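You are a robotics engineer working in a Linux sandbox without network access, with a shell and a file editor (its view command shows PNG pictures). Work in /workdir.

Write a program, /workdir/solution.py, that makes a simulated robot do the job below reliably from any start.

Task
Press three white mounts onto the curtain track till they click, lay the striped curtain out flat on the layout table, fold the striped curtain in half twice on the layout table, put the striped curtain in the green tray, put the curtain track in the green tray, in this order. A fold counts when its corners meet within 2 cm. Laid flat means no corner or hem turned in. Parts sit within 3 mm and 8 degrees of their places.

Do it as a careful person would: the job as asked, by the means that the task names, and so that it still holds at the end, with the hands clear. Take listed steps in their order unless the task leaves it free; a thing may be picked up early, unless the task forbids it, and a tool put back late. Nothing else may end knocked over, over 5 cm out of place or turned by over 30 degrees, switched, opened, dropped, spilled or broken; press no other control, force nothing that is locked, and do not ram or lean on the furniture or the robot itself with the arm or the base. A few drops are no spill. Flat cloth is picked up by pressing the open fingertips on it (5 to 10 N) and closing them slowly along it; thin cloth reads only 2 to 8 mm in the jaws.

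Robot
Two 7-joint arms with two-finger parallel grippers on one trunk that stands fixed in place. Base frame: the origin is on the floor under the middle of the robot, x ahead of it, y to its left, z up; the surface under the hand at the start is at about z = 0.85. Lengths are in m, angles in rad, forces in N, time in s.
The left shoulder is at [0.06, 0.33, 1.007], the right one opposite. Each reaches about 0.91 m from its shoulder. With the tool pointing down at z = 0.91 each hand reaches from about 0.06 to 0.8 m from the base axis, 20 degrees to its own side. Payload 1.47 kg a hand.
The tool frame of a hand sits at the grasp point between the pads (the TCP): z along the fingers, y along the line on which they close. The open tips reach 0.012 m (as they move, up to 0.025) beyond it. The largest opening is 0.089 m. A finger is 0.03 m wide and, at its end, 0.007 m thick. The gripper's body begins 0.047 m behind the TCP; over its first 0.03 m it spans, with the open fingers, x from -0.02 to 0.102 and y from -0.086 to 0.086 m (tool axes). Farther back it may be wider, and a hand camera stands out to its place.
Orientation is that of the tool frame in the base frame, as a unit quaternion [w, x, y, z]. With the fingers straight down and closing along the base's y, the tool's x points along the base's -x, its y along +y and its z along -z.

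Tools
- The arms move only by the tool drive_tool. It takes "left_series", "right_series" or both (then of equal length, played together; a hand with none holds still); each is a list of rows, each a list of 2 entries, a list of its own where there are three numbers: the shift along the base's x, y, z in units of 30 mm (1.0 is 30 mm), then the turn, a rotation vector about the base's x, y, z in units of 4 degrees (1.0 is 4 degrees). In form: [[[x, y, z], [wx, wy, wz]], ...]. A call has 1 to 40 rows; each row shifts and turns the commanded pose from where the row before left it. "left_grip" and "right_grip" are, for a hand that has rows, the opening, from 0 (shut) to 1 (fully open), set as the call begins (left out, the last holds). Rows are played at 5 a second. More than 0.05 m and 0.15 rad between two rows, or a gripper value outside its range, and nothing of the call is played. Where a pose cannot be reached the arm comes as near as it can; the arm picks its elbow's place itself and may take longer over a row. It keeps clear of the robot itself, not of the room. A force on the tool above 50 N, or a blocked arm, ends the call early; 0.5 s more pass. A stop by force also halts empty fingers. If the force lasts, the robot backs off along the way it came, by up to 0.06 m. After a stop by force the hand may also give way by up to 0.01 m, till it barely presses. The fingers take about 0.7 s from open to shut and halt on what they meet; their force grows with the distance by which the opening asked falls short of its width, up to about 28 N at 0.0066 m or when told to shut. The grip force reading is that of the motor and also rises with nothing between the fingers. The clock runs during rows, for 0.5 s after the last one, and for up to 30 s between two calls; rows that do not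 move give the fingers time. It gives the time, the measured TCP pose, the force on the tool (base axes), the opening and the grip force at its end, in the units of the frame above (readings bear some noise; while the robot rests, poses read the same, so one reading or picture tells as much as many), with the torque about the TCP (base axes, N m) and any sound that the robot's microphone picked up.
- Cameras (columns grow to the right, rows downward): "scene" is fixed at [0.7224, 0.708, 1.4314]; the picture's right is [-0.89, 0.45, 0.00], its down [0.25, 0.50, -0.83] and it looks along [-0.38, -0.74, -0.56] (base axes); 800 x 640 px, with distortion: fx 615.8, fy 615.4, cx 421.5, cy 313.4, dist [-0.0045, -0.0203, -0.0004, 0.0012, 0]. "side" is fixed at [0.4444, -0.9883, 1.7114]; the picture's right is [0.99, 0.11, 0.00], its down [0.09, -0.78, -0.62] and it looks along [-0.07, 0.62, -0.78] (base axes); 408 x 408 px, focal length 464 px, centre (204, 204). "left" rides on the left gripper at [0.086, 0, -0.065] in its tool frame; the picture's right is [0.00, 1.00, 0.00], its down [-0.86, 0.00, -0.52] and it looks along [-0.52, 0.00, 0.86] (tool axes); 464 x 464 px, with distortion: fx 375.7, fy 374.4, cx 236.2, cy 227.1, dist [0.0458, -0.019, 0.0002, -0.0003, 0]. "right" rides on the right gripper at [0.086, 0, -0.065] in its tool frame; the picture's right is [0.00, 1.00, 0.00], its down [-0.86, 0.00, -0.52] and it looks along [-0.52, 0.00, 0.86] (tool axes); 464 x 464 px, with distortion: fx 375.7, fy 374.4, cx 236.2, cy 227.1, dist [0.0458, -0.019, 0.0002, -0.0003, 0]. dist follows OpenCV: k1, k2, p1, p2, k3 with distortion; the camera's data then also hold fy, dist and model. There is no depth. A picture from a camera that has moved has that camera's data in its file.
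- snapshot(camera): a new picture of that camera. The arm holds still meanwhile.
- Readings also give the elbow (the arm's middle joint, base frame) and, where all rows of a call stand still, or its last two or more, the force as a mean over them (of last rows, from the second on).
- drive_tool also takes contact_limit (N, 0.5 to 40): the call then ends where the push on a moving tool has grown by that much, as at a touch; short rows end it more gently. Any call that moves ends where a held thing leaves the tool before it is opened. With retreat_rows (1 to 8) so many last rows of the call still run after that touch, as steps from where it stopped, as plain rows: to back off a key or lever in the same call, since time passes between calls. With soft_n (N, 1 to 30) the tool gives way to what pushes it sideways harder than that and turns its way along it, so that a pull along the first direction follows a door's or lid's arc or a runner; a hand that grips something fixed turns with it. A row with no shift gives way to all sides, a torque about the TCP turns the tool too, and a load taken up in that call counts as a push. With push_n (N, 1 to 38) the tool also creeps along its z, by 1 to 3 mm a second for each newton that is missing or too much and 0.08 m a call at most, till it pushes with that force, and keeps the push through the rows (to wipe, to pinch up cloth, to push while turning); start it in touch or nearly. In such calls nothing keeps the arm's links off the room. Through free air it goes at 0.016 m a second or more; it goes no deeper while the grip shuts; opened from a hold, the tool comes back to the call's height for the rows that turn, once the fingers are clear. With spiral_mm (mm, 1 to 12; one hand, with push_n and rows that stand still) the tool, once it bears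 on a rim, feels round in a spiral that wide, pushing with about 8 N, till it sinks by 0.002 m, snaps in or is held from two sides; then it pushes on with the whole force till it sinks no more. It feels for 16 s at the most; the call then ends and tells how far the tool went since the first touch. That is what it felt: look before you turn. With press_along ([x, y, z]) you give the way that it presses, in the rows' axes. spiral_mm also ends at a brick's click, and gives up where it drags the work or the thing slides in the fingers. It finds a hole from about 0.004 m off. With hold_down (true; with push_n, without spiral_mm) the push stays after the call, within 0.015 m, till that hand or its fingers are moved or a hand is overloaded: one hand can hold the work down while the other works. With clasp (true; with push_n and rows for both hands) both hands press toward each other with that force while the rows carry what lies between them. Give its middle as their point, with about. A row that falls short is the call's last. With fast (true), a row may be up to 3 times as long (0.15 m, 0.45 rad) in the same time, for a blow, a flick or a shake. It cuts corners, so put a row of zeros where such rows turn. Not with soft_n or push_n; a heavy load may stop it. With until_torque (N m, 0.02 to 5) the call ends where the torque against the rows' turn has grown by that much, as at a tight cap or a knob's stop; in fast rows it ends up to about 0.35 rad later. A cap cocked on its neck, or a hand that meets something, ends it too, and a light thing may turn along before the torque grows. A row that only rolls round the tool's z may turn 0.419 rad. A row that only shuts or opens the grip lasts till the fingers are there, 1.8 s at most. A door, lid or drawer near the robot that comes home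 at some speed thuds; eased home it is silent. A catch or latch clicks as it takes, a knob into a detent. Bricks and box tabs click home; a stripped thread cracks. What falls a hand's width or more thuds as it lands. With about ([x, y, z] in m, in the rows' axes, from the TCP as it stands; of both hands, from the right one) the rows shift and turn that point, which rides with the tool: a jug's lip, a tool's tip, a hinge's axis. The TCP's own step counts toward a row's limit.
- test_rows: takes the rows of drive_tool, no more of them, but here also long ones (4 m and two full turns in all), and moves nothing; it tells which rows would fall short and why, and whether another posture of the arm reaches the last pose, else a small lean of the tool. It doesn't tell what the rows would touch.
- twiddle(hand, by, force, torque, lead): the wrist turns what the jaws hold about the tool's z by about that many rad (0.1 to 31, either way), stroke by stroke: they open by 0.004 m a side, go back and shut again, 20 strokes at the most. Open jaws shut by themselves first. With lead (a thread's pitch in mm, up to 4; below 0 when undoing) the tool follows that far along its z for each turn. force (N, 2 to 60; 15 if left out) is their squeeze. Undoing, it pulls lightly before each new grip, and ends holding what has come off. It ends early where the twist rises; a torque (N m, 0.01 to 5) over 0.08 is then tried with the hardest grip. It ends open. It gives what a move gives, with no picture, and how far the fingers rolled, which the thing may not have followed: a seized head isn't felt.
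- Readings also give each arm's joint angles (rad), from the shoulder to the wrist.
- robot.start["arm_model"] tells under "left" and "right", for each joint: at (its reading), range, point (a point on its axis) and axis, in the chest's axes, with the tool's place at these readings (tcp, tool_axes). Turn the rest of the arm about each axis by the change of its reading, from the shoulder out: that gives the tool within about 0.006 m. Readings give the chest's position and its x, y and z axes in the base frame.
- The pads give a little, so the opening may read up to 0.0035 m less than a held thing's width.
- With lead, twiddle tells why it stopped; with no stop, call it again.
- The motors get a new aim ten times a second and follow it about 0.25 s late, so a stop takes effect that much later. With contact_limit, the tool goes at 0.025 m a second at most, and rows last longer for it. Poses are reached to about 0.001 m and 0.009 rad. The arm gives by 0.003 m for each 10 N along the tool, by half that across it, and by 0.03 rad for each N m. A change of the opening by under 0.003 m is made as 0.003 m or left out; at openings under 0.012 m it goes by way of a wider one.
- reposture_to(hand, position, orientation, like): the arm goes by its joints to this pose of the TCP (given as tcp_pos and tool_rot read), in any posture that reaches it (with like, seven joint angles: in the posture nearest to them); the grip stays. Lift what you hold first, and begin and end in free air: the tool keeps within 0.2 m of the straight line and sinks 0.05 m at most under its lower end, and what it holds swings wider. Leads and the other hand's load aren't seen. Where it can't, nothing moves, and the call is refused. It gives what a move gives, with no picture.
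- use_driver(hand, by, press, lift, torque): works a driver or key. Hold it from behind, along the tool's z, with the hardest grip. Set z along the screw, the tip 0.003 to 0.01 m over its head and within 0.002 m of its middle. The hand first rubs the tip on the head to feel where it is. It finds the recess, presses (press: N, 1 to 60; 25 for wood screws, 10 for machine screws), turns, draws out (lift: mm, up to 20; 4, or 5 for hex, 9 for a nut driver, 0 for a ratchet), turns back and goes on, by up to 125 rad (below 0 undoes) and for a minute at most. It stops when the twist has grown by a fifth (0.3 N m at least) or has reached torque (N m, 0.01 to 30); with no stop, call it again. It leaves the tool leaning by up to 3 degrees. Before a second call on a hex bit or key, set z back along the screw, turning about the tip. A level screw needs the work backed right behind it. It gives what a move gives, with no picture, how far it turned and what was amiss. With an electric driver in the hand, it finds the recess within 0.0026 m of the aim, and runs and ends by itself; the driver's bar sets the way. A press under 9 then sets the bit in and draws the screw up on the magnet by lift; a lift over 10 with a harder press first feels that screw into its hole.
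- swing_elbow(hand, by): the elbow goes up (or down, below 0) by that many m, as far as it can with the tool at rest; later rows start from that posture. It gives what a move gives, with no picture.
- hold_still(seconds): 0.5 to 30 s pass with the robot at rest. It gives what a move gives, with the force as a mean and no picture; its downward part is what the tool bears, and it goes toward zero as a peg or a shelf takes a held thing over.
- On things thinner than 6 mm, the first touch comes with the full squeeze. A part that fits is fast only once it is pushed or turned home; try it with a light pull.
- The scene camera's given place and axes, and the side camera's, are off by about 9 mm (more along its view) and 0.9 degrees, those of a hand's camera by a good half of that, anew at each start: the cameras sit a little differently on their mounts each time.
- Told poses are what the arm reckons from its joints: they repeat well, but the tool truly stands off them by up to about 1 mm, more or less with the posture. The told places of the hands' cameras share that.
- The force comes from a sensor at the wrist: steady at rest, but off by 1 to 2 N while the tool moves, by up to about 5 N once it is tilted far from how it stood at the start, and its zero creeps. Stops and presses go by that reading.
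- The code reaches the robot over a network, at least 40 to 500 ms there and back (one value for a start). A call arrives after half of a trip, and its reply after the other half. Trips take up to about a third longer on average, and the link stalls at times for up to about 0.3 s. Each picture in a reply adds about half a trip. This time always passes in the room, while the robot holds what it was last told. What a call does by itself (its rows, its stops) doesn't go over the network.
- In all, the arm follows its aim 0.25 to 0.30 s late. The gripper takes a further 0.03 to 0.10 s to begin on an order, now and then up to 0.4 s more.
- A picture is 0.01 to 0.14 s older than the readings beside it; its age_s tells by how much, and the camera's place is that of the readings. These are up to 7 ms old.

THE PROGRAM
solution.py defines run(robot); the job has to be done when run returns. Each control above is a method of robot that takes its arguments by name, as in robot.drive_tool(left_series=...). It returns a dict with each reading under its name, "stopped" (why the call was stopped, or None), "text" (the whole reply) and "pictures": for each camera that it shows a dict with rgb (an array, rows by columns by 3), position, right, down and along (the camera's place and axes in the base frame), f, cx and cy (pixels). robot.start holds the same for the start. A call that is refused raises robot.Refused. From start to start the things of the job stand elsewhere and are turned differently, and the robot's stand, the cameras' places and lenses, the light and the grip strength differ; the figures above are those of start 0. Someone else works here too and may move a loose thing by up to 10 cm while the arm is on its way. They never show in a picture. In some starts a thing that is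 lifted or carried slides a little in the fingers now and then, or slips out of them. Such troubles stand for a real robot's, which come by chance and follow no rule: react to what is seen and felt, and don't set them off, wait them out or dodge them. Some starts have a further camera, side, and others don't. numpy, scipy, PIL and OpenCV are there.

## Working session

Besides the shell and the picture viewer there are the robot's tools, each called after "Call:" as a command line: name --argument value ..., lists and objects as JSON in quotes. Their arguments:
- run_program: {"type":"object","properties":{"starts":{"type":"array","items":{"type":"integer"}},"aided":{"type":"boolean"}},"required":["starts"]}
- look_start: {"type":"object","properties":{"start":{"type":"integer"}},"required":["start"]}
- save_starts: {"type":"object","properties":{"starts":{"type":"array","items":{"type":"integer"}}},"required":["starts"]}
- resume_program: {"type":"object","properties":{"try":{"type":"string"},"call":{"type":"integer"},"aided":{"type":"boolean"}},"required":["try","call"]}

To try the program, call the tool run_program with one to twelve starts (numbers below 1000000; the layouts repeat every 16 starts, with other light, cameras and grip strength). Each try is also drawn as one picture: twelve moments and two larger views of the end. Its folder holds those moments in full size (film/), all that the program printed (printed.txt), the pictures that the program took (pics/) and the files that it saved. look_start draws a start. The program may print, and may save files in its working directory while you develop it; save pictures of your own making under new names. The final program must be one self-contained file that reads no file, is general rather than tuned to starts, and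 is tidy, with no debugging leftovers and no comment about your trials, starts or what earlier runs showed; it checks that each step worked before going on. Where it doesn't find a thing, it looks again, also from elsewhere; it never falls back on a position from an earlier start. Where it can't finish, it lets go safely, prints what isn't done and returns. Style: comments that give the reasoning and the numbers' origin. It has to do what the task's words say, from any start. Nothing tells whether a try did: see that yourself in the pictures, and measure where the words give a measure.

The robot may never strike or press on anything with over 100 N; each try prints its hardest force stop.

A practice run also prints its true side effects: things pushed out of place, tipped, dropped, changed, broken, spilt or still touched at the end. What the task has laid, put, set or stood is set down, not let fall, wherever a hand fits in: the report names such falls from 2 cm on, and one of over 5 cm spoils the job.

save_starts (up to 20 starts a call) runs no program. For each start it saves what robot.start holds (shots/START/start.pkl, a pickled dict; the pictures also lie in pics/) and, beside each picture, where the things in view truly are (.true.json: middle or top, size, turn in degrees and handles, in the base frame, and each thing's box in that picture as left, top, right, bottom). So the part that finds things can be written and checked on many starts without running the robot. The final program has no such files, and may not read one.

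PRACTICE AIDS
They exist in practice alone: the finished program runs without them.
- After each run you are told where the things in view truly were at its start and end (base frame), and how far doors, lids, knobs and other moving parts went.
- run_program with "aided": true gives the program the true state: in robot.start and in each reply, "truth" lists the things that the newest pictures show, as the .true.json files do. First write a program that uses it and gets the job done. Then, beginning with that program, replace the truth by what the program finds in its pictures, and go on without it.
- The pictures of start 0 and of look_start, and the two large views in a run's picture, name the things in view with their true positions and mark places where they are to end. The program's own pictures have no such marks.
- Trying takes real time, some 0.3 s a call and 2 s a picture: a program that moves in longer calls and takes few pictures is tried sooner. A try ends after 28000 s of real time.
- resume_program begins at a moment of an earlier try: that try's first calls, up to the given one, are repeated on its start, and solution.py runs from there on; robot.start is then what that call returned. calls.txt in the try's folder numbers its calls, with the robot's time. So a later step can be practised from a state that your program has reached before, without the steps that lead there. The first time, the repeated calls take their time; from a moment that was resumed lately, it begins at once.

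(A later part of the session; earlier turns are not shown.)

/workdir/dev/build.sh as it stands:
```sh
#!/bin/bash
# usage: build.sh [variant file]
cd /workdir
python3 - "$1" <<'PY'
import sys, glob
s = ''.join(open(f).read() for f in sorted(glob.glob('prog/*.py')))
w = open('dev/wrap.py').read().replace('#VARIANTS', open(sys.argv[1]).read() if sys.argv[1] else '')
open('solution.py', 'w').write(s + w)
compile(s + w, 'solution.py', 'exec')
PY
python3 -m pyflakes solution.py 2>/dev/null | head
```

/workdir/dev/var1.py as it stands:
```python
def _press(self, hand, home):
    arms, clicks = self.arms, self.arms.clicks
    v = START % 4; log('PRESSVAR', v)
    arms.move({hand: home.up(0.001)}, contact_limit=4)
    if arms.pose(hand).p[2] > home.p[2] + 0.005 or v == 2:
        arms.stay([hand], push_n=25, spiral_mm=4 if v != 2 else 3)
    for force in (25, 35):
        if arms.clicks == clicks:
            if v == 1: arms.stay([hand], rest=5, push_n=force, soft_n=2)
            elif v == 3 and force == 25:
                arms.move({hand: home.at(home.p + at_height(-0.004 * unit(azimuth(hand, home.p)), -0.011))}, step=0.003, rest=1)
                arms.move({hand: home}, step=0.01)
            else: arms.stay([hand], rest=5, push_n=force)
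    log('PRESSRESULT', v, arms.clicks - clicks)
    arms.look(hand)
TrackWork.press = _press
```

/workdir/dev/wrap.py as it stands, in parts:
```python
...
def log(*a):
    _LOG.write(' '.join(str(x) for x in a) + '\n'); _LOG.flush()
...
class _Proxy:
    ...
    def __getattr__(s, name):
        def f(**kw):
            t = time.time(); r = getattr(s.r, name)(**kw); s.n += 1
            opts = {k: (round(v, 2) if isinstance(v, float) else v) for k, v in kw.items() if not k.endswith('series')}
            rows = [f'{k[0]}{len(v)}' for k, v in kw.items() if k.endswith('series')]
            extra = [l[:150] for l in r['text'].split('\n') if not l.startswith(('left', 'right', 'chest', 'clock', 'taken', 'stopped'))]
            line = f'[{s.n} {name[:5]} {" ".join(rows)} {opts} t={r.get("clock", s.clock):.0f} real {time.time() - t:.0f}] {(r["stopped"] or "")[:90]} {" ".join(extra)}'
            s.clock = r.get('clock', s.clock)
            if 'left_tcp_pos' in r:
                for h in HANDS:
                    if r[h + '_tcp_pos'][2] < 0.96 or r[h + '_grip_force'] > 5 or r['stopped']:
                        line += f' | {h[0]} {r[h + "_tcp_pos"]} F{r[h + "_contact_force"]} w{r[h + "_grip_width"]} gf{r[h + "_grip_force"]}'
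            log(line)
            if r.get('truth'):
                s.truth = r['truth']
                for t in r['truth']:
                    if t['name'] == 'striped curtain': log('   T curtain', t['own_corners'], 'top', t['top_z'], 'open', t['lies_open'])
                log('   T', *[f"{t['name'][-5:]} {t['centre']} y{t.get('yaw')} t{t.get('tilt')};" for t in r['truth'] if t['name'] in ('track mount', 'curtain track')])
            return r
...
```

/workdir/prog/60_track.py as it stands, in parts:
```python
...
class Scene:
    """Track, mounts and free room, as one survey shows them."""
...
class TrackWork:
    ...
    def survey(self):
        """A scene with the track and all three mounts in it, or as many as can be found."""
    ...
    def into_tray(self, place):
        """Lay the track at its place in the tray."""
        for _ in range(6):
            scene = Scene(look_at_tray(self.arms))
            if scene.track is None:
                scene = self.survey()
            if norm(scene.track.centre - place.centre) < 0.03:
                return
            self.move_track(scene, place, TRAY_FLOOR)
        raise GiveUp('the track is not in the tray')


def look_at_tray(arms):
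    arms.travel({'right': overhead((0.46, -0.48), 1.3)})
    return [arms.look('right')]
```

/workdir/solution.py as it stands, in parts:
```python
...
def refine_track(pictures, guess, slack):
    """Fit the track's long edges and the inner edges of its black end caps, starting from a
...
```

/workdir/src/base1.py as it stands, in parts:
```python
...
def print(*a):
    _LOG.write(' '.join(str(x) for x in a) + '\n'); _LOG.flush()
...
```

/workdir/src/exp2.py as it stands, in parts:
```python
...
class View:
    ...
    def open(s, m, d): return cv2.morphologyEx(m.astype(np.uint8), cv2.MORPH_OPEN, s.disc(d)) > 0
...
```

```bash
cd /workdir; python3 - <<'EOF'
s=open('prog/60_track.py').read()
s=s.replace("""            pictures = look_at_tray(self.arms)
            scene = Scene(pictures)
            if scene.track is None:
                inside = refine_track(pictures, place, 0.03)
                return
            if norm""","""            scene = Scene(look_at_tray(self.arms))
            if scene.track is None:
                scene = self.survey()
            if norm""")
open('prog/60_track.py','w').write(s)
EOF
dev/build.sh dev/var1.py; wc -l solution.py
```

```text
1408 solution.py
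```

Call:
run_program --starts '[0,1,2,3,4,5,6,7,8,9,10,11]' --aided true

```text
start 0: the program ran to its end; ended at 190 s after 154 calls; force stops 0; side effects: none; picture: runs/007_start0/film.png
truly, at the start (base frame, m): curtain track middle [0.461, -0.178, 0.86], turned -17.0 degrees; track mount middle [0.642, 0.292, 0.861], turned -148.0 degrees; track mount middle [0.693, -0.101, 0.861], turned -2.0 degrees; track mount middle [0.687, 0.17, 0.861], turned -55.0 degrees; striped curtain middle [0.343, 0.159, 0.866], its own corners [[0.33, 0.263, 0.851], [0.237, 0.146, 0.857], [0.45, 0.076, 0.851], [0.456, 0.247, 0.851]], 25% lying open; layout table top [0.44, -0.2, 0.85], turned -90.0 degrees; green tray top [0.385, -0.58, 0.854], turned -90.0 degrees
truly, at the end (base frame, m): curtain track middle [0.469, -0.123, 0.86], turned 16.0 degrees; track mount middle [0.358, -0.154, 0.873], turned 138.0 degrees; track mount middle [0.58, -0.092, 0.873], turned -17.0 degrees; track mount middle [0.469, -0.123, 0.873], turned -114.0 degrees; striped curtain middle [0.343, 0.159, 0.866], its own corners [[0.33, 0.263, 0.851], [0.237, 0.146, 0.857], [0.45, 0.076, 0.851], [0.456, 0.247, 0.851]], 25% lying open; layout table top [0.44, -0.2, 0.85], turned -90.0 degrees; green tray top [0.385, -0.58, 0.854], turned -90.0 degrees; van curtain middle [0.38, 0.549, 0.851], its own corners [[0.217, 0.759, 0.851], [0.217, 0.355, 0.851], [0.535, 0.347, 0.851], [0.534, 0.749, 0.851]], 100% lying open; kit tray middle [0.385, -0.58, 0.867], turned -90.0 degrees
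Not done: the track could not be moved out of the way.

start 1: the program ran to its end; ended at 232 s after 159 calls; force stops 0; side effects: none; picture: runs/007_start1/film.png
truly, at the start (base frame, m): curtain track middle [0.598, 0.0, 0.86], turned -118.0 degrees; track mount middle [0.696, 0.197, 0.861], turned -83.0 degrees; track mount middle [0.638, 0.317, 0.861], turned 95.0 degrees; track mount middle [0.628, 0.263, 0.861], turned -121.0 degrees; striped curtain middle [0.42, 0.329, 0.865], its own corners [[0.405, 0.436, 0.851], [0.309, 0.327, 0.851], [0.538, 0.25, 0.851], [0.475, 0.412, 0.854]], 27% lying open; layout table top [0.49, -0.05, 0.85], turned -90.0 degrees; green tray top [0.435, -0.43, 0.854], turned -90.0 degrees; kit tray middle [0.435, -0.43, 0.867], turned -90.0 degrees
truly, at the end (base frame, m): curtain track middle [0.572, -0.009, 0.86], turned -89.0 degrees; track mount middle [0.568, 0.005, 0.873], turned -67.0 degrees; track mount middle [0.574, -0.124, 0.873], turned 71.0 degrees; track mount middle [0.594, 0.046, 0.861], turned -141.0 degrees; striped curtain middle [0.42, 0.329, 0.865], its own corners [[0.405, 0.436, 0.851], [0.309, 0.327, 0.851], [0.538, 0.25, 0.851], [0.475, 0.412, 0.854]], 27% lying open; layout table top [0.49, -0.05, 0.85], turned -90.0 degrees; green tray top [0.435, -0.43, 0.854], turned -90.0 degrees; kit tray middle [0.435, -0.43, 0.867], turned -90.0 degrees; van curtain middle [0.43, 0.699, 0.851], its own corners [[0.267, 0.909, 0.851], [0.267, 0.505, 0.851], [0.585, 0.497, 0.851], [0.584, 0.899, 0.851]], 100% lying open; lining carpet piece middle [0.502, -0.732, 0.851], its own corners [[0.38, -0.607, 0.854], [0.375, -0.845, 0.851], [0.616, -0.852, 0.852], [0.621, -0.613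, 0.851]], 100% lying open
Not done: a mount is nowhere to be seen.

start 2: the program ran to its end; ended at 137 s after 100 calls; force stops 0; side effects: none; picture: runs/007_start2/film.png
truly, at the start (base frame, m): curtain track middle [0.623, -0.159, 0.86], turned 87.0 degrees; track mount middle [0.613, 0.039, 0.861], turned 8.0 degrees; track mount middle [0.697, -0.12, 0.861], turned -12.0 degrees; track mount middle [0.51, 0.138, 0.861], turned -68.0 degrees; striped curtain middle [0.315, 0.329, 0.869], its own corners [[0.294, 0.44, 0.851], [0.204, 0.316, 0.852], [0.415, 0.228, 0.851], [0.408, 0.413, 0.851]], 24% lying open; layout table top [0.44, -0.05, 0.85], turned -90.0 degrees; green tray top [0.385, -0.43, 0.854], turned -90.0 degrees; kit tray middle [0.385, -0.43, 0.867], turned -90.0 degrees
truly, at the end (base frame, m): curtain track middle [0.497, -0.122, 0.86], turned 29.0 degrees; track mount middle [0.497, -0.122, 0.873], turned -23.0 degrees; track mount middle [0.699, -0.037, 0.861], turned -12.0 degrees; track mount middle [0.397, -0.178, 0.873], turned -98.0 degrees; striped curtain middle [0.315, 0.329, 0.869], its own corners [[0.294, 0.44, 0.851], [0.204, 0.316, 0.852], [0.415, 0.228, 0.851], [0.408, 0.413, 0.851]], 24% lying open; layout table top [0.44, -0.05, 0.85], turned -90.0 degrees; green tray top [0.385, -0.43, 0.854], turned -90.0 degrees; kit tray middle [0.385, -0.43, 0.867], turned -90.0 degrees; van curtain middle [0.38, 0.699, 0.851], its own corners [[0.217, 0.909, 0.851], [0.217, 0.505, 0.851], [0.535, 0.497, 0.851], [0.534, 0.899, 0.851]], 100% lying open; lining carpet piece middle [0.452, -0.732, 0.851], its own corners [[0.33, -0.607, 0.854], [0.325, -0.845, 0.851], [0.566, -0.852, 0.852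], [0.571, -0.613, 0.851]], 100% lying open
Not done: a mount is nowhere to be seen.

start 3: the program ran to its end; ended at 14 s after 15 calls; force stops 0; side effects: none; picture: runs/007_start3/film.png
truly, at the start (base frame, m): curtain track middle [0.748, -0.176, 0.86], turned -77.0 degrees; track mount middle [0.738, 0.171, 0.861], turned -24.0 degrees; track mount middle [0.525, -0.139, 0.861], turned 91.0 degrees; track mount middle [0.64, -0.133, 0.861], turned 108.0 degrees; striped curtain middle [0.504, 0.218, 0.866], its own corners [[0.503, 0.311, 0.851], [0.395, 0.213, 0.851], [0.615, 0.116, 0.851], [0.593, 0.3, 0.851]], 25% lying open; layout table top [0.54, -0.15, 0.85], turned -90.0 degrees; green tray top [0.485, -0.53, 0.854], turned -90.0 degrees
truly, at the end (base frame, m): curtain track middle [0.748, -0.176, 0.86], turned -77.0 degrees; track mount middle [0.738, 0.171, 0.861], turned -24.0 degrees; track mount middle [0.525, -0.139, 0.861], turned 91.0 degrees; track mount middle [0.64, -0.133, 0.861], turned 108.0 degrees; striped curtain middle [0.504, 0.218, 0.866], its own corners [[0.503, 0.311, 0.851], [0.395, 0.213, 0.851], [0.615, 0.116, 0.851], [0.593, 0.3, 0.851]], 25% lying open; layout table top [0.54, -0.15, 0.85], turned -90.0 degrees; green tray top [0.485, -0.53, 0.854], turned -90.0 degrees; kit tray middle [0.485, -0.53, 0.867], turned -90.0 degrees; van curtain middle [0.48, 0.599, 0.851], its own corners [[0.317, 0.809, 0.851], [0.317, 0.405, 0.851], [0.635, 0.397, 0.851], [0.634, 0.799, 0.851]], 100% lying open
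Not done: the track is out of reach.

start 4: the program ran to its end; ended at 170 s after 135 calls; force stops 0; side effects: none; picture: runs/007_start4/film.png
truly, at the start (base frame, m): curtain track middle [0.606, -0.048, 0.86], turned 77.0 degrees; track mount middle [0.706, 0.279, 0.861], turned 180.0 degrees; track mount middle [0.688, 0.232, 0.861], turned -23.0 degrees; track mount middle [0.594, 0.386, 0.861], turned -6.0 degrees; striped curtain middle [0.42, 0.305, 0.865], its own corners [[0.398, 0.416, 0.851], [0.312, 0.309, 0.858], [0.529, 0.245, 0.851], [0.506, 0.399, 0.851]], 29% lying open; layout table top [0.49, -0.1, 0.85], turned -90.0 degrees; green tray top [0.435, -0.48, 0.854], turned -90.0 degrees
truly, at the end (base frame, m): curtain track middle [0.564, -0.066, 0.86], turned 45.0 degrees; track mount middle [0.646, 0.015, 0.873], turned 135.0 degrees; track mount middle [0.564, -0.066, 0.873], turned -99.0 degrees; track mount middle [0.482, -0.146, 0.873], turned -51.0 degrees; striped curtain middle [0.42, 0.305, 0.865], its own corners [[0.398, 0.416, 0.851], [0.312, 0.309, 0.858], [0.529, 0.245, 0.851], [0.506, 0.399, 0.851]], 29% lying open; layout table top [0.49, -0.1, 0.85], turned -90.0 degrees; green tray top [0.435, -0.48, 0.854], turned -90.0 degrees; kit tray middle [0.435, -0.48, 0.867], turned -90.0 degrees; van curtain middle [0.43, 0.649, 0.851], its own corners [[0.267, 0.859, 0.851], [0.267, 0.455, 0.851], [0.585, 0.447, 0.851], [0.584, 0.849, 0.851]], 100% lying open; lining carpet piece middle [0.502, -0.782, 0.851], its own corners [[0.38, -0.657, 0.854], [0.375, -0.895, 0.851], [0.616, -0.902, 0.852], [0.621, -0.663, 0.851]], 100% lying open
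Not done: the track could not be moved out of the way.

start 5: the program ran to its end; ended at 206 s after 152 calls; force stops 0; side effects: none; picture: runs/007_start5/film.png
truly, at the start (base frame, m): curtain track middle [0.646, 0.013, 0.86], turned 75.0 degrees; track mount middle [0.45, -0.033, 0.861], turned 101.0 degrees; track mount middle [0.704, 0.223, 0.861], turned -139.0 degrees; track mount middle [0.41, 0.095, 0.861], turned -114.0 degrees; striped curtain middle [0.372, 0.22, 0.865], its own corners [[0.35, 0.332, 0.851], [0.257, 0.21, 0.851], [0.481, 0.146, 0.851], [0.459, 0.316, 0.851]], 28% lying open; layout table top [0.44, -0.15, 0.85], turned -90.0 degrees; green tray top [0.385, -0.53, 0.854], turned -90.0 degrees
truly, at the end (base frame, m): curtain track middle [0.576, -0.003, 0.86], turned 90.0 degrees; track mount middle [0.554, -0.136, 0.862], turned -53.0 degrees; track mount middle [0.599, -0.026, 0.861], turned -128.0 degrees; track mount middle [0.577, -0.087, 0.875], turned -91.0 degrees; striped curtain middle [0.467, 0.044, 0.861], its own corners [[0.319, 0.197, 0.851], [0.369, 0.05, 0.851], [0.538, -0.105, 0.853], [0.54, 0.201, 0.851]], 44% lying open; layout table top [0.44, -0.15, 0.85], turned -90.0 degrees; green tray top [0.385, -0.53, 0.854], turned -90.0 degrees; kit tray middle [0.385, -0.53, 0.867], turned -90.0 degrees; van curtain middle [0.38, 0.599, 0.851], its own corners [[0.217, 0.809, 0.851], [0.217, 0.405, 0.851], [0.535, 0.397, 0.851], [0.534, 0.799, 0.851]], 100% lying open
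Not done: a mount is nowhere to be seen.

start 6: the program ran to its end; ended at 588 s after 277 calls; force stops 0; side effects: none; picture: runs/007_start6/film.png
truly, at the start (base frame, m): curtain track middle [0.559, 0.172, 0.86], turned -176.0 degrees; track mount middle [0.532, 0.379, 0.861], turned -33.0 degrees; track mount middle [0.684, -0.001, 0.861], turned -33.0 degrees; track mount middle [0.606, -0.179, 0.861], turned 148.0 degrees; striped curtain middle [0.37, 0.355, 0.865], its own corners [[0.348, 0.466, 0.851], [0.262, 0.359, 0.858], [0.479, 0.295, 0.851], [0.456, 0.449, 0.851]], 29% lying open; layout table top [0.44, -0.05, 0.85], turned -90.0 degrees; green tray top [0.385, -0.43, 0.854], turned -90.0 degrees; kit tray middle [0.385, -0.43, 0.867], turned -90.0 degrees
truly, at the end (base frame, m): curtain track middle [0.641, -0.421, 0.86], turned 90.0 degrees; track mount middle [0.641, -0.536, 0.873], turned -34.0 degrees; track mount middle [0.64, -0.306, 0.873], turned -49.0 degrees; track mount middle [0.641, -0.421, 0.873], turned 131.0 degrees; striped curtain middle [0.449, 0.054, 0.856], its own corners [[0.271, -0.007, 0.852], [0.665, -0.008, 0.851], [0.5, 0.244, 0.851], [0.283, -0.065, 0.864]], 51% lying open; layout table top [0.44, -0.05, 0.85], turned -90.0 degrees; green tray top [0.385, -0.43, 0.854], turned -90.0 degrees; kit tray middle [0.385, -0.43, 0.867], turned -90.0 degrees; van curtain middle [0.38, 0.699, 0.851], its own corners [[0.217, 0.909, 0.851], [0.217, 0.505, 0.851], [0.535, 0.497, 0.851], [0.534, 0.899, 0.851]], 100% lying open; lining carpet piece middle [0.452, -0.732, 0.851], its own corners [[0.33, -0.607, 0.854], [0.325, -0.845, 0.851], [0.566, -0.852, 0.852], [0.571, -0.613, 0.851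]], 100% lying open
Not done: the track is not in the tray.

start 7: the program ran to its end; ended at 299 s after 227 calls; force stops 1, the hardest at 52 N; side effects: none; picture: runs/007_start7/film.png
truly, at the start (base frame, m): curtain track middle [0.58, 0.003, 0.86], turned -150.0 degrees; track mount middle [0.679, 0.287, 0.861], turned -23.0 degrees; track mount middle [0.641, 0.124, 0.861], turned 121.0 degrees; track mount middle [0.691, 0.358, 0.861], turned 53.0 degrees; striped curtain middle [0.47, 0.305, 0.865], its own corners [[0.448, 0.416, 0.851], [0.362, 0.309, 0.858], [0.579, 0.245, 0.851], [0.556, 0.399, 0.851]], 29% lying open; layout table top [0.54, -0.1, 0.85], turned -90.0 degrees; green tray top [0.485, -0.48, 0.854], turned -90.0 degrees; van curtain middle [0.48, 0.649, 0.851], its own corners [[0.317, 0.859, 0.851], [0.317, 0.455, 0.851], [0.635, 0.447, 0.851], [0.634, 0.849, 0.851]], 100% lying open
truly, at the end (base frame, m): curtain track middle [0.536, -0.001, 0.86], turned -179.0 degrees; track mount middle [0.537, -0.001, 0.873], turned -121.0 degrees; track mount middle [0.421, -0.004, 0.873], turned 47.0 degrees; track mount middle [0.482, 0.041, 0.861], turned -40.0 degrees; striped curtain middle [0.47, 0.305, 0.865], its own corners [[0.448, 0.416, 0.851], [0.362, 0.309, 0.858], [0.579, 0.245, 0.851], [0.556, 0.399, 0.851]], 29% lying open; layout table top [0.54, -0.1, 0.85], turned -90.0 degrees; green tray top [0.485, -0.48, 0.854], turned -90.0 degrees; kit tray middle [0.485, -0.48, 0.867], turned -90.0 degrees; van curtain middle [0.48, 0.649, 0.851], its own corners [[0.317, 0.859, 0.851], [0.317, 0.455, 0.851], [0.635, 0.447, 0.851], [0.634, 0.849, 0.851]], 100% lying open
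Not done: a mount is nowhere to be seen.

start 8: the program ran to its end; ended at 177 s after 126 calls; force stops 0; side effects: none; picture: runs/007_start8/film.png
truly, at the start (base frame, m): curtain track middle [0.549, 0.208, 0.86], turned -5.0 degrees; track mount middle [0.752, 0.315, 0.861], turned 127.0 degrees; track mount middle [0.633, 0.29, 0.861], turned -108.0 degrees; track mount middle [0.592, 0.111, 0.861], turned -16.0 degrees; striped curtain middle [0.42, 0.405, 0.865], its own corners [[0.398, 0.516, 0.851], [0.312, 0.409, 0.858], [0.529, 0.345, 0.851], [0.506, 0.499, 0.851]], 29% lying open; layout table top [0.49, 0.0, 0.85], turned -90.0 degrees; green tray top [0.435, -0.38, 0.854], turned -90.0 degrees; kit tray middle [0.435, -0.38, 0.867], turned -90.0 degrees
truly, at the end (base frame, m): curtain track middle [0.5, 0.08, 0.86], turned -60.0 degrees; track mount middle [0.444, 0.18, 0.873], turned 155.0 degrees; track mount middle [0.564, 0.009, 0.861], turned -65.0 degrees; track mount middle [0.557, -0.021, 0.874], turned 26.0 degrees; striped curtain middle [0.42, 0.405, 0.865], its own corners [[0.398, 0.516, 0.851], [0.312, 0.409, 0.858], [0.529, 0.345, 0.851], [0.506, 0.499, 0.851]], 29% lying open; layout table top [0.49, 0.0, 0.85], turned -90.0 degrees; green tray top [0.435, -0.38, 0.854], turned -90.0 degrees; kit tray middle [0.435, -0.38, 0.867], turned -90.0 degrees; lining carpet piece middle [0.502, -0.682, 0.851], its own corners [[0.38, -0.557, 0.854], [0.375, -0.795, 0.851], [0.616, -0.802, 0.852], [0.621, -0.563, 0.851]], 100% lying open; van curtain middle [0.43, 0.749, 0.851], its own corners [[0.267, 0.959, 0.851], [0.267, 0.555, 0.851], [0.585, 0.547, 0.851], [0.584, 0.949, 0.851]], 100% lying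 open
Not done: a mount is nowhere to be seen.

start 9: the program ran to its end; ended at 173 s after 138 calls; force stops 0; side effects: none; picture: runs/007_start9/film.png
truly, at the start (base frame, m): curtain track middle [0.569, 0.241, 0.86], turned 2.0 degrees; track mount middle [0.608, 0.463, 0.861], turned 69.0 degrees; track mount middle [0.654, 0.336, 0.861], turned -9.0 degrees; track mount middle [0.622, -0.045, 0.861], turned -124.0 degrees; striped curtain middle [0.33, 0.374, 0.871], its own corners [[0.318, 0.487, 0.851], [0.221, 0.371, 0.851], [0.447, 0.327, 0.851], [0.392, 0.444, 0.851]], 23% lying open; layout table top [0.44, 0.0, 0.85], turned -90.0 degrees; green tray top [0.385, -0.38, 0.854], turned -90.0 degrees; van curtain middle [0.38, 0.749, 0.851], its own corners [[0.217, 0.959, 0.851], [0.217, 0.555, 0.851], [0.535, 0.547, 0.851], [0.534, 0.949, 0.851]], 100% lying open
truly, at the end (base frame, m): curtain track middle [0.507, 0.091, 0.86], turned -15.0 degrees; track mount middle [0.618, 0.06, 0.873], turned 129.0 degrees; track mount middle [0.507, 0.091, 0.873], turned 66.0 degrees; track mount middle [0.396, 0.121, 0.873], turned -79.0 degrees; striped curtain middle [0.33, 0.374, 0.871], its own corners [[0.318, 0.487, 0.851], [0.221, 0.371, 0.851], [0.447, 0.327, 0.851], [0.392, 0.444, 0.851]], 23% lying open; layout table top [0.44, 0.0, 0.85], turned -90.0 degrees; green tray top [0.385, -0.38, 0.854], turned -90.0 degrees; kit tray middle [0.385, -0.38, 0.867], turned -90.0 degrees; lining carpet piece middle [0.452, -0.682, 0.851], its own corners [[0.33, -0.557, 0.854], [0.325, -0.795, 0.851], [0.566, -0.802, 0.852], [0.571, -0.563, 0.851]], 100% lying open; van curtain middle [0.38, 0.749, 0.851], its own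 corners [[0.217, 0.959, 0.851], [0.217, 0.555, 0.851], [0.535, 0.547, 0.851], [0.534, 0.949, 0.851]], 100% lying open
Not done: the track could not be moved out of the way.

start 10: the program ran to its end; ended at 474 s after 301 calls; force stops 0; side effects: none; picture: runs/007_start10/film.png
truly, at the start (base frame, m): curtain track middle [0.658, -0.145, 0.86], turned -166.0 degrees; track mount middle [0.698, 0.057, 0.861], turned -150.0 degrees; track mount middle [0.616, 0.248, 0.861], turned 143.0 degrees; track mount middle [0.574, -0.012, 0.861], turned -86.0 degrees; striped curtain middle [0.457, 0.256, 0.868], its own corners [[0.441, 0.374, 0.851], [0.349, 0.249, 0.851], [0.572, 0.192, 0.851], [0.522, 0.348, 0.851]], 26% lying open; layout table top [0.54, -0.1, 0.85], turned -90.0 degrees; green tray top [0.485, -0.48, 0.854], turned -90.0 degrees
truly, at the end (base frame, m): curtain track middle [0.487, -0.369, 0.866], turned 0.0 degrees; track mount middle [0.372, -0.367, 0.879], turned -30.0 degrees; track mount middle [0.602, -0.369, 0.879], turned -112.0 degrees; track mount middle [0.487, -0.368, 0.879], turned 153.0 degrees; striped curtain middle [0.468, -0.408, 0.864], its own corners [[0.621, -0.44, 0.855], [0.415, -0.418, 0.856], [0.266, -0.304, 0.856], [0.592, -0.301, 0.851]], 48% lying open; layout table top [0.54, -0.1, 0.85], turned -90.0 degrees; green tray top [0.484, -0.476, 0.854], turned -90.0 degrees; kit tray middle [0.484, -0.476, 0.867], turned -90.0 degrees; van curtain middle [0.48, 0.649, 0.851], its own corners [[0.317, 0.859, 0.851], [0.317, 0.455, 0.851], [0.635, 0.447, 0.851], [0.634, 0.849, 0.851]], 100% lying open
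Not done: the track is not in the tray.

start 11: the program ran to its end; ended at 261 s after 183 calls; force stops 0; side effects: none; picture: runs/007_start11/film.png
truly, at the start (base frame, m): curtain track middle [0.751, -0.066, 0.86], turned 63.0 degrees; track mount middle [0.614, 0.13, 0.861], turned 98.0 degrees; track mount middle [0.503, -0.06, 0.861], turned -24.0 degrees; track mount middle [0.663, 0.184, 0.861], turned 134.0 degrees; striped curtain middle [0.47, 0.255, 0.865], its own corners [[0.448, 0.366, 0.851], [0.362, 0.259, 0.858], [0.579, 0.195, 0.851], [0.556, 0.349, 0.851]], 29% lying open; layout table top [0.54, -0.15, 0.85], turned -90.0 degrees; green tray top [0.485, -0.53, 0.854], turned -90.0 degrees
truly, at the end (base frame, m): curtain track middle [0.543, 0.004, 0.86], turned -11.0 degrees; track mount middle [0.659, 0.001, 0.861], turned 9.0 degrees; track mount middle [0.638, -0.065, 0.861], turned -77.0 degrees; track mount middle [0.659, 0.009, 0.883], turned 53.0 degrees; striped curtain middle [0.47, 0.255, 0.865], its own corners [[0.448, 0.366, 0.851], [0.362, 0.259, 0.858], [0.579, 0.195, 0.851], [0.556, 0.349, 0.851]], 29% lying open; layout table top [0.54, -0.15, 0.85], turned -90.0 degrees; green tray top [0.485, -0.53, 0.854], turned -90.0 degrees; kit tray middle [0.485, -0.53, 0.867], turned -90.0 degrees; van curtain middle [0.48, 0.599, 0.851], its own corners [[0.317, 0.809, 0.851], [0.317, 0.405, 0.851], [0.635, 0.397, 0.851], [0.634, 0.799, 0.851]], 100% lying open
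Not done: a mount is nowhere to be seen.
```

```bash
cd /workdir; grep -v "^   T curt" runs/007_start0/log.txt | sed -n 18,112p | cut -c1-250
```

```text
   T track [0.461, -0.178, 0.86] y-17.0 t0; mount [0.642, 0.292, 0.861] y-148.0 t0; mount [0.693, -0.101, 0.861] y-2.0 t0; mount [0.687, 0.17, 0.861] y-55.0 t0;
[10 snaps  {'camera': 'left'} t=8 real 2]  
   T track [0.461, -0.178, 0.86] y-17.0 t0; mount [0.642, 0.292, 0.861] y-148.0 t0; mount [0.693, -0.101, 0.861] y-2.0 t0; mount [0.687, 0.17, 0.861] y-55.0 t0;
[11 snaps  {'camera': 'right'} t=8 real 1]  
   T track [0.461, -0.178, 0.86] y-17.0 t0; mount [0.642, 0.292, 0.861] y-148.0 t0; mount [0.693, -0.101, 0.861] y-2.0 t0; mount [0.687, 0.17, 0.861] y-55.0 t0;
> survey
[12 drive l3 r3 {'fast': True, 'left_grip': 1.0, 'right_grip': 1.0} t=11 real 7]  
   T track [0.461, -0.178, 0.86] y-17.0 t0; mount [0.642, 0.292, 0.861] y-148.0 t0; mount [0.693, -0.101, 0.861] y-2.0 t0; mount [0.687, 0.17, 0.861] y-55.0 t0;
[13 snaps  {'camera': 'left'} t=11 real 4]  
   T track [0.461, -0.178, 0.86] y-17.0 t0; mount [0.642, 0.292, 0.861] y-148.0 t0; mount [0.693, -0.101, 0.861] y-2.0 t0; mount [0.687, 0.17, 0.861] y-55.0 t0;
[14 snaps  {'camera': 'right'} t=11 real 2]  
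   T track [0.461, -0.178, 0.86] y-17.0 t0; mount [0.642, 0.292, 0.861] y-148.0 t0; mount [0.693, -0.101, 0.861] y-2.0 t0; mount [0.687, 0.17, 0.861] y-55.0 t0;
< scene Track(centre=array([ 0.4616, -0.1772]), angle=2.841274594617499) loose [array([0.6881, 0.1704]), array([0.6425, 0.2919]), array([ 0.6938, -0.1009])] bare [-1, 0, 1] edge 0.20800000000000002
> move_track Track(centre=array([ 0.46, -0.12]), angle=0.2617993877991494)
[15 drive l9 r9 {'fast': True, 'left_grip': 0.47, 'right_grip': 0.47} t=16 real 6]  
   T track [0.461, -0.178, 0.86] y-17.0 t0; mount [0.642, 0.292, 0.861] y-148.0 t0; mount [0.693, -0.101, 0.861] y-2.0 t0; mount [0.687, 0.17, 0.861] y-55.0 t0;
[16 drive l2 {} t=16 real 2]   | l [0.4985, -0.1885, 0.9578] F[0.1, 0.2, 0.2] w0.0421 gf0.1
   T track [0.461, -0.178, 0.86] y-17.0 t0; mount [0.642, 0.292, 0.861] y-148.0 t0; mount [0.693, -0.101, 0.861] y-2.0 t0; mount [0.687, 0.17, 0.861] y-55.0 t0;
[17 snaps  {'camera': 'left'} t=16 real 4]  
   T track [0.461, -0.178, 0.86] y-17.0 t0; mount [0.642, 0.292, 0.861] y-148.0 t0; mount [0.693, -0.101, 0.861] y-2.0 t0; mount [0.687, 0.17, 0.861] y-55.0 t0;
> take left Pose(p=array([ 0.4956, -0.1883,  0.8785]), yaw=2.8419855892783534, lean=array([-0.,  0.])) 0.018
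[18 drive l3 {} t=18 real 3]   | l [0.495, -0.1884, 0.9139] F[-0.3, 0.0, 0.1] w0.0421 gf0.1
   T track [0.461, -0.178, 0.86] y-17.0 t0; mount [0.642, 0.292, 0.861] y-148.0 t0; mount [0.693, -0.101, 0.861] y-2.0 t0; mount [0.687, 0.17, 0.861] y-55.0 t0;
[19 drive l1 {'contact_limit': 6, 'left_grip': 0.47} t=20 real 4]   | l [0.4956, -0.188, 0.8781] F[-0.2, -0.2, 0.1] w0.0421 gf0.1
   T track [0.461, -0.178, 0.86] y-17.0 t0; mount [0.642, 0.292, 0.861] y-148.0 t0; mount [0.693, -0.101, 0.861] y-2.0 t0; mount [0.687, 0.17, 0.861] y-55.0 t0;
[20 drive l1 {'left_grip': 0.0} t=21 real 3]   | l [0.4956, -0.188, 0.8784] F[0.1, -0.1, 0.5] w0.0179 gf28.0
   T track [0.461, -0.177, 0.86] y-17.0 t0; mount [0.642, 0.292, 0.861] y-148.0 t0; mount [0.693, -0.101, 0.861] y-2.0 t0; mount [0.687, 0.17, 0.861] y-55.0 t0;
< take True
[21 drive l7 {} t=23 real 5]   | l [0.4962, -0.1107, 0.9211] F[-0.2, 0.0, -0.5] w0.0179 gf27.9
   T track [0.462, -0.12, 0.903] y15.0 t1; mount [0.642, 0.292, 0.861] y-148.0 t0; mount [0.693, -0.101, 0.861] y-2.0 t0; mount [0.687, 0.17, 0.861] y-55.0 t0;
[22 drive l1 {} t=24 real 5]   | l [0.4974, -0.1098, 0.8855] F[-0.1, -0.2, -0.8] w0.0179 gf27.9
   T track [0.463, -0.119, 0.867] y15.0 t1; mount [0.642, 0.292, 0.861] y-148.0 t0; mount [0.693, -0.101, 0.861] y-2.0 t0; mount [0.687, 0.17, 0.861] y-55.0 t0;
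[23 drive l1 {'contact_limit': 4} t=26 real 3] stopped in row 1 (left hand): the force on the tool changed by as much as was asked; the c  | l [0.4971, -0.1107, 0.8782] F[0.1, 0.1, 1.7] w0.0179 gf27.8 | r [0.3295, -0.4498, 1.1005] F[-0.1, -0.1, 0.1] 
   T track [0.463, -0.12, 0.86] y15.0 t0; mount [0.642, 0.292, 0.861] y-148.0 t0; mount [0.693, -0.101, 0.861] y-2.0 t0; mount [0.687, 0.17, 0.861] y-55.0 t0;
[24 drive l1 {'left_grip': 0.47} t=26 real 2]   | l [0.4971, -0.1106, 0.8782] F[0.0, 0.2, 0.3] w0.0421 gf0.1
   T track [0.463, -0.12, 0.86] y15.0 t0; mount [0.642, 0.292, 0.861] y-148.0 t0; mount [0.693, -0.101, 0.861] y-2.0 t0; mount [0.687, 0.17, 0.861] y-55.0 t0;
[25 drive l2 {} t=28 real 2]   | l [0.497, -0.1098, 0.9278] F[-0.6, -0.4, 0.0] w0.0421 gf0.1
   T track [0.463, -0.12, 0.86] y15.0 t0; mount [0.642, 0.292, 0.861] y-148.0 t0; mount [0.693, -0.101, 0.861] y-2.0 t0; mount [0.687, 0.17, 0.861] y-55.0 t0;
> survey
[26 drive l1 {} t=28 real 2]  
   T track [0.463, -0.12, 0.86] y15.0 t0; mount [0.642, 0.292, 0.861] y-148.0 t0; mount [0.693, -0.101, 0.861] y-2.0 t0; mount [0.687, 0.17, 0.861] y-55.0 t0;
[27 drive l8 r8 {'fast': True, 'left_grip': 1.0, 'right_grip': 1.0} t=31 real 6]  
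   T track [0.463, -0.12, 0.86] y15.0 t0; mount [0.642, 0.292, 0.861] y-148.0 t0; mount [0.693, -0.101, 0.861] y-2.0 t0; mount [0.687, 0.17, 0.861] y-55.0 t0;
[28 snaps  {'camera': 'left'} t=31 real 2]  
   T track [0.463, -0.12, 0.86] y15.0 t0; mount [0.642, 0.292, 0.861] y-148.0 t0; mount [0.693, -0.101, 0.861] y-2.0 t0; mount [0.687, 0.17, 0.861] y-55.0 t0;
[29 snaps  {'camera': 'right'} t=31 real 2]  
   T track [0.463, -0.12, 0.86] y15.0 t0; mount [0.642, 0.292, 0.861] y-148.0 t0; mount [0.693, -0.101, 0.861] y-2.0 t0; mount [0.687, 0.17, 0.861] y-55.0 t0;
< scene Track(centre=array([ 0.465 , -0.1221]), angle=0.27322689603412714) loose [array([0.6882, 0.1705]), array([0.6425, 0.2922]), array([ 0.6941, -0.1005])] bare [-1, 0, 1] edge 0.21000000000000002
> fit_one
[30 drive l6 r6 {'fast': True, 'left_grip': 0.47, 'right_grip': 0.47} t=34 real 5]  
   T track [0.463, -0.12, 0.86] y15.0 t0; mount [0.642, 0.292, 0.861] y-148.0 t0; mount [0.693, -0.101, 0.861] y-2.0 t0; mount [0.687, 0.17, 0.861] y-55.0 t0;
[31 drive l2 {} t=35 real 4]   | l [0.6424, 0.2929, 0.934] F[0.1, 0.1, 0.3] w0.0425 gf0.1
   T track [0.463, -0.12, 0.86] y15.0 t0; mount [0.642, 0.292, 0.861] y-148.0 t0; mount [0.693, -0.101, 0.861] y-2.0 t0; mount [0.687, 0.17, 0.861] y-55.0 t0;
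[32 snaps  {'camera': 'left'} t=35 real 2]  
   T track [0.463, -0.12, 0.86] y15.0 t0; mount [0.642, 0.292, 0.861] y-148.0 t0; mount [0.693, -0.101, 0.861] y-2.0 t0; mount [0.687, 0.17, 0.861] y-55.0 t0;
> take left Pose(p=array([0.6417, 0.2919, 0.879 ]), yaw=3.141592653589793, lean=array([-0.,  0.])) 0.026
[33 drive l2 {} t=36 real 2]   | l [0.6415, 0.2919, 0.9142] F[-0.1, 0.1, 0.3] w0.0425 gf0.1
   T track [0.463, -0.12, 0.86] y15.0 t0; mount [0.642, 0.292, 0.861] y-148.0 t0; mount [0.693, -0.101, 0.861] y-2.0 t0; mount [0.687, 0.17, 0.861] y-55.0 t0;
[34 drive l1 {'contact_limit': 6, 'left_grip': 0.47} t=38 real 3]   | l [0.642, 0.2919, 0.8794] F[-0.2, 0.2, 0.7] w0.0425 gf0.0
   T track [0.463, -0.12, 0.86] y15.0 t0; mount [0.642, 0.292, 0.861] y-148.0 t0; mount [0.693, -0.101, 0.861] y-2.0 t0; mount [0.687, 0.17, 0.861] y-55.0 t0;
[35 drive l1 {'left_grip': 0.0} t=39 real 3]   | l [0.6419, 0.2918, 0.8791] F[-0.4, 0.0, 0.4] w0.0254 gf28.2
   T track [0.463, -0.12, 0.86] y15.0 t0; mount [0.642, 0.292, 0.861] y-148.0 t0; mount [0.693, -0.101, 0.861] y-2.0 t0; mount [0.687, 0.17, 0.861] y-55.0 t0;
< take True
> seat left Pose(p=array([0.6419, 0.2918, 0.8791]), yaw=3.1355926715896962, lean=array([-0.002, -0.002]))
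[36 snaps  {'camera': 'left'} t=39 real 3]  
   T track [0.463, -0.12, 0.86] y15.0 t0; mount [0.642, 0.292, 0.861] y-148.0 t0; mount [0.693, -0.101, 0.861] y-2.0 t0; mount [0.687, 0.17, 0.861] y-55.0 t0;
> find_held_mount 0.007100000000000016
< find_held_mount [0.6411 0.2921]
[37 drive l21 {} t=44 real 11]   | l [0.3481, -0.1287, 0.921] F[0.2, 0.4, 0.7] w0.0254 gf28.0
   T track [0.463, -0.12, 0.86] y15.0 t0; mount [0.348, -0.129, 0.903] y138.0 t0; mount [0.693, -0.101, 0.861] y-2.0 t0; mount [0.687, 0.17, 0.861] y-55.0 t0;
[38 snaps  {'camera': 'left'} t=44 real 2]  
   T track [0.463, -0.12, 0.86] y15.0 t0; mount [0.348, -0.129, 0.903] y138.0 t0; mount [0.693, -0.101, 0.861] y-2.0 t0; mount [0.687, 0.17, 0.861] y-55.0 t0;
> find_stud Track(centre=array([ 0.465 , -0.1221]), angle=0.27322689603412714) -1
< find_stud [ 0.3514 -0.15  ]
> find_held_mount 0.007100000000000016
< find_held_mount [ 0.3471 -0.1274]
[39 drive l1 {} t=45 real 4]   | l [0.3533, -0.1514, 0.922] F[-0.1, -0.2, 0.0] w0.0254 gf28.1
   T track [0.463, -0.12, 0.86] y15.0 t0; mount [0.353, -0.152, 0.904] y139.0 t0; mount [0.693, -0.101, 0.861] y-2.0 t0; mount [0.687, 0.17, 0.861] y-55.0 t0;
[40 drive l2 {} t=46 real 3]   | l [0.3518, -0.1517, 0.9012] F[-0.2, 0.3, 0.2] w0.0254 gf27.8
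   T track [0.463, -0.12, 0.86] y15.0 t0; mount [0.352, -0.152, 0.883] y138.0 t0; mount [0.693, -0.101, 0.861] y-2.0 t0; mount [0.687, 0.17, 0.861] y-55.0 t0;
[41 drive l2 {} t=47 real 2]   | l [0.3521, -0.1508, 0.9024] F[-0.1, 0.0, 0.3] w0.0254 gf27.7
   T track [0.463, -0.12, 0.86] y15.0 t0; mount [0.352, -0.151, 0.884] y138.0 t0; mount [0.693, -0.101, 0.861] y-2.0 t0; mount [0.687, 0.17, 0.861] y-55.0 t0;
[42 drive l2 {} t=48 real 3]   | l [0.3526, -0.1522, 0.9025] F[-0.2, 0.2, 0.2] w0.0254 gf27.8
   T track [0.463, -0.12, 0.86] y15.0 t0; mount [0.353, -0.152, 0.884] y138.0 t0; mount [0.693, -0.101, 0.861] y-2.0 t0; mount [0.687, 0.17, 0.861] y-55.0 t0;
> press left Pose(p=array([ 0.3524, -0.1514,  0.8911]), yaw=1.8473919068003852, lean=array([0., 0.]))
PRESSVAR 0
[43 drive l1 {'contact_limit': 4} t=50 real 4] stopped in row 1 (left hand): the force on the tool changed by as much as was asked; the c  | l [0.3527, -0.1513, 0.8972] F[-0.3, 0.3, 0.2] w0.0254 gf27.7 | r [0.3301, -0.4502, 1.0995] F[-0.2, 0.2, 0.3] 
   T track [0.463, -0.121, 0.86] y16.0 t0; mount [0.353, -0.151, 0.879] y138.0 t0; mount [0.693, -0.101, 0.861] y-2.0 t0; mount [0.687, 0.17, 0.861] y-55.0 t0;
[44 drive l1 {'push_n': 25, 'spiral_mm': 4} t=53 real 12] stopped in row 1 (left hand): it sank and bears again, or is held from two sides; the comm the left tool went since the first touch: [-0.0002, -0.0002, -0.006] heard: snap | l [0.3528, -0.1521
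   T track [0.464, -0.121, 0.86] y16.0 t1; mount [0.353, -0.152, 0.873] y138.0 t1; mount [0.693, -0.101, 0.861] y-2.0 t0; mount [0.687, 0.17, 0.861] y-55.0 t0;
PRESSRESULT 0 1
[45 snaps  {'camera': 'left'} t=53 real 2]  
   T track [0.464, -0.121, 0.86] y16.0 t1; mount [0.353, -0.152, 0.873] y138.0 t1; mount [0.693, -0.101, 0.861] y-2.0 t0; mount [0.687, 0.17, 0.861] y-55.0 t0;
[46 drive l1 {'left_grip': 0.47} t=54 real 3]   | l [0.3528, -0.1522, 0.8912] F[-0.2, 0.2, 0.2] w0.0421 gf0.1
   T track [0.464, -0.121, 0.86] y16.0 t0; mount [0.353, -0.152, 0.873] y138.0 t0; mount [0.693, -0.101, 0.861] y-2.0 t0; mount [0.687, 0.17, 0.861] y-55.0 t0;
```

```bash
cd /workdir; cat > dev/ls.py <<'EOF'
# compact log: ls.py run [from_call to_call] ; flags: -a all calls, -c curtain truth only
import sys, re
args = [a for a in sys.argv[1:] if not a.startswith('-')]; fl = ''.join(a for a in sys.argv[1:] if a.startswith('-'))
lo, hi = (int(args[1]), int(args[2])) if len(args) > 2 else (0, 9999)
n = 0; last = {}
def short(l):
    l = re.sub(r'array\(|np\.float64\(|Pose\(p=|Track\(centre=|\)|lean=|angle=|\'', '', l)
    l = re.sub(r'(\d\.\d{4})\d+', r'\1', l); l = re.sub(r'\[-?0\.,? +-?0\.\]', '', l)
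    l = re.sub(r'stopped in row \d+ \((\w)\w+ hand: ', r'STOP \1 ', l); l = l.replace('the force on the tool changed by as much as was asked; the c', 'touch').replace('the force on the tool changed by as much as was asked; the', 'touch')
    l = re.sub(r' real \d+', '', l); l = re.sub(r'(left|right)_grip', 'g', l); l = re.sub(r' +', ' ', l).replace('0.', '.').replace(', ', ' ')
    return l
for l in open(f'/workdir/runs/{args[0]}/log.txt'):
    l = l.rstrip()
    m = re.match(r'\[(\d+) ', l)
    if m: n = int(m.group(1))
    if l.startswith('   T'):
        key = 'c' if 'T curtain' in l else 'm'
        v = [float(x) for x in re.findall(r'-?\d+\.\d+', re.sub(r'y-?[\d.]+', '', l))] + [int(t) / 5000 for t in re.findall(r' t(\d+);', l)]
        if key in last and len(last[key]) == len(v) and max([abs(a - b) for a, b in zip(v, last[key])] + [0]) < 0.0025: continue
        if 'a' not in fl and not pending: continue
        last[key] = v
        if lo <= n <= hi and not ('c' in fl and key == 'm') and not ('m' in fl and key == 'c'): print('  ', short(re.sub(r' y-?[\d.]+ t0;', ';', l).replace('mount ', '')))
        continue
    if m:
        pending = 'snaps' in l or 'stopped' in l or 'heard' in l
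        if 'a' not in fl and not ('heard' in l or ('stopped' in l and 'changed by as much' not in l)): continue
        l = re.sub(r'\| [lr] \[[^\]]*, 1\.\d+\] F\[[^\]]*\] w[\d.]+ gf[0-4]\.\d', '', l)
    if l.startswith(('> survey', '> find', '> look', '< take True', '< pinch True', 'PRESSVAR', '< seat True')): continue
    if lo <= n <= hi: print(f'{n}' if not m else '', short(l)[:330])
EOF
python3 dev/ls.py 007_start0 45 200 -m | head -70; grep -h PRESSRESULT runs/007*/log.txt | sort | uniq -c
```

```text
51 < scene [ .4637 -.124 ] .2766 loose [[.6882 .1702] [ .694  -.1008]] bare [0 1] edge .2100
51 > fit_one
54 > take left [.687  .1708 .879 ] yaw=2.8797 .026
58 > seat left [.6872 .1706 .8792] yaw=2.8809 [-.0015 .0042]
59 < find_held_mount [.6866 .1709]
    T track [.464 -.121 .86]; [.353 -.152 .873]; [.693 -.101 .861]; [.457 -.1 .903];
61 < find_stud [ .4627 -.1203]
61 < find_held_mount [ .4562 -.0978]
64 > press left [ .4633 -.1218 .8912] yaw=1.8473 
    T track [.464 -.122 .86]; [.353 -.153 .873]; [.693 -.101 .861]; [.464 -.123 .879] y-114.0 t1;
 [66 drive l1 {push_n: 25 spiral_mm: 4} t=80] STOP l it sank and bears again or is held from two sides; the comm the left tool went since the first touch: [.0008 .0001 -.0062] heard: snap | l [.465 -.1229 .8909] F[-1.0 .5 1.7] w.0257 gf28.2 
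    T track [.465 -.123 .86]; [.354 -.154 .873]; [.693 -.101 .861]; [.465 -.123 .873];
66 PRESSRESULT 0 1
73 < scene [ .4652 -.1258] .2776 loose [[ .694  -.1005]] bare [1] edge .2080
73 > fit_one
76 > take right [ .6929 -.1019 .879 ] yaw=-2.8797 .026
80 > seat right [ .6924 -.1028 .879 ] yaw=-2.8747 [-.0025 .0037]
81 < find_held_mount [ .6922 -.1032]
    T track [.465 -.123 .86]; [.355 -.154 .873]; [.57 -.069 .903]; [.465 -.123 .873];
83 < find_stud [ .5756 -.0928]
83 < find_held_mount [ .5698 -.0681]
83 < seat False
83 > stand_mount right [ .6924 -.1028 .879 ] yaw=-2.8747 [-.0025 .0037]
    T track [.465 -.123 .86]; [.355 -.154 .873]; [.561 -.019 .861]; [.465 -.123 .873];
92 < scene [ .4673 -.1249] .2774 loose [[ .5609 -.019 ]] bare [1] edge .2080
92 > fit_one
95 > take right [ .5598 -.0208 .879 ] yaw=-2.6179 .026
98 > seat right [ .5603 -.021  .8798] yaw=-2.6239 
99 < find_held_mount [ .557 -.0237]
    T track [.465 -.123 .86]; [.355 -.154 .873]; [.584 -.115 .903] y-15.0 t1; [.465 -.123 .873];
101 < find_stud [ .578 -.094]
101 < find_held_mount [ .5872 -.121 ]
105 > press right [ .5751 -.0896 .8918] yaw=-1.2942 
    T track [.465 -.123 .86]; [.355 -.154 .873]; [.575 -.089 .881] y-15.0 t1; [.465 -.123 .873];
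 [107 drive r1 {push_n: 25 spiral_mm: 4} t=138] STOP r it sank and bears again or is held from two sides; the com the right tool went since the first touch: [.0047 -.0031 -.0102] heard: snap | r [.5798 -.093 .8892] F[-.9 .3 1.3] w.0254 gf28.5
    T track [.469 -.123 .86] y15.0 t2; [.358 -.153 .873] y138.0 t2; [.579 -.092 .873] y-17.0 t2; [.469 -.123 .873] y-114.0 t2;
107 PRESSRESULT 0 1
114 < scene [ .4693 -.1261] .2747 loose [] bare [] edge .2080
114 > move_track [ .63 -.41] 1.7707
121 < scene [ .4715 -.1253] .2772 loose [] bare [] edge .2040
121 > move_track [ .63 -.41] 1.7707
128 < scene [ .4714 -.1254] .2769 loose [] bare [] edge .2100
128 > move_track [ .63 -.41] 1.7707
135 < scene [ .4707 -.1249] .2772 loose [] bare [] edge .2080
135 > move_track [ .63 -.41] 1.7707
142 < scene [ .4711 -.1252] .2772 loose [] bare [] edge .2060
142 > move_track [ .63 -.41] 1.7707
149 < scene [ .4713 -.1252] .2772 loose [] bare [] edge .2080
149 > move_track [ .63 -.41] 1.7707
154 END cpu 16.3123
      2 PRESSRESULT 0 0
      7 PRESSRESULT 0 1
      4 PRESSRESULT 1 0
      4 PRESSRESULT 1 1
      8 PRESSRESULT 2 1
      4 PRESSRESULT 3 0
      2 PRESSRESULT 3 1
```

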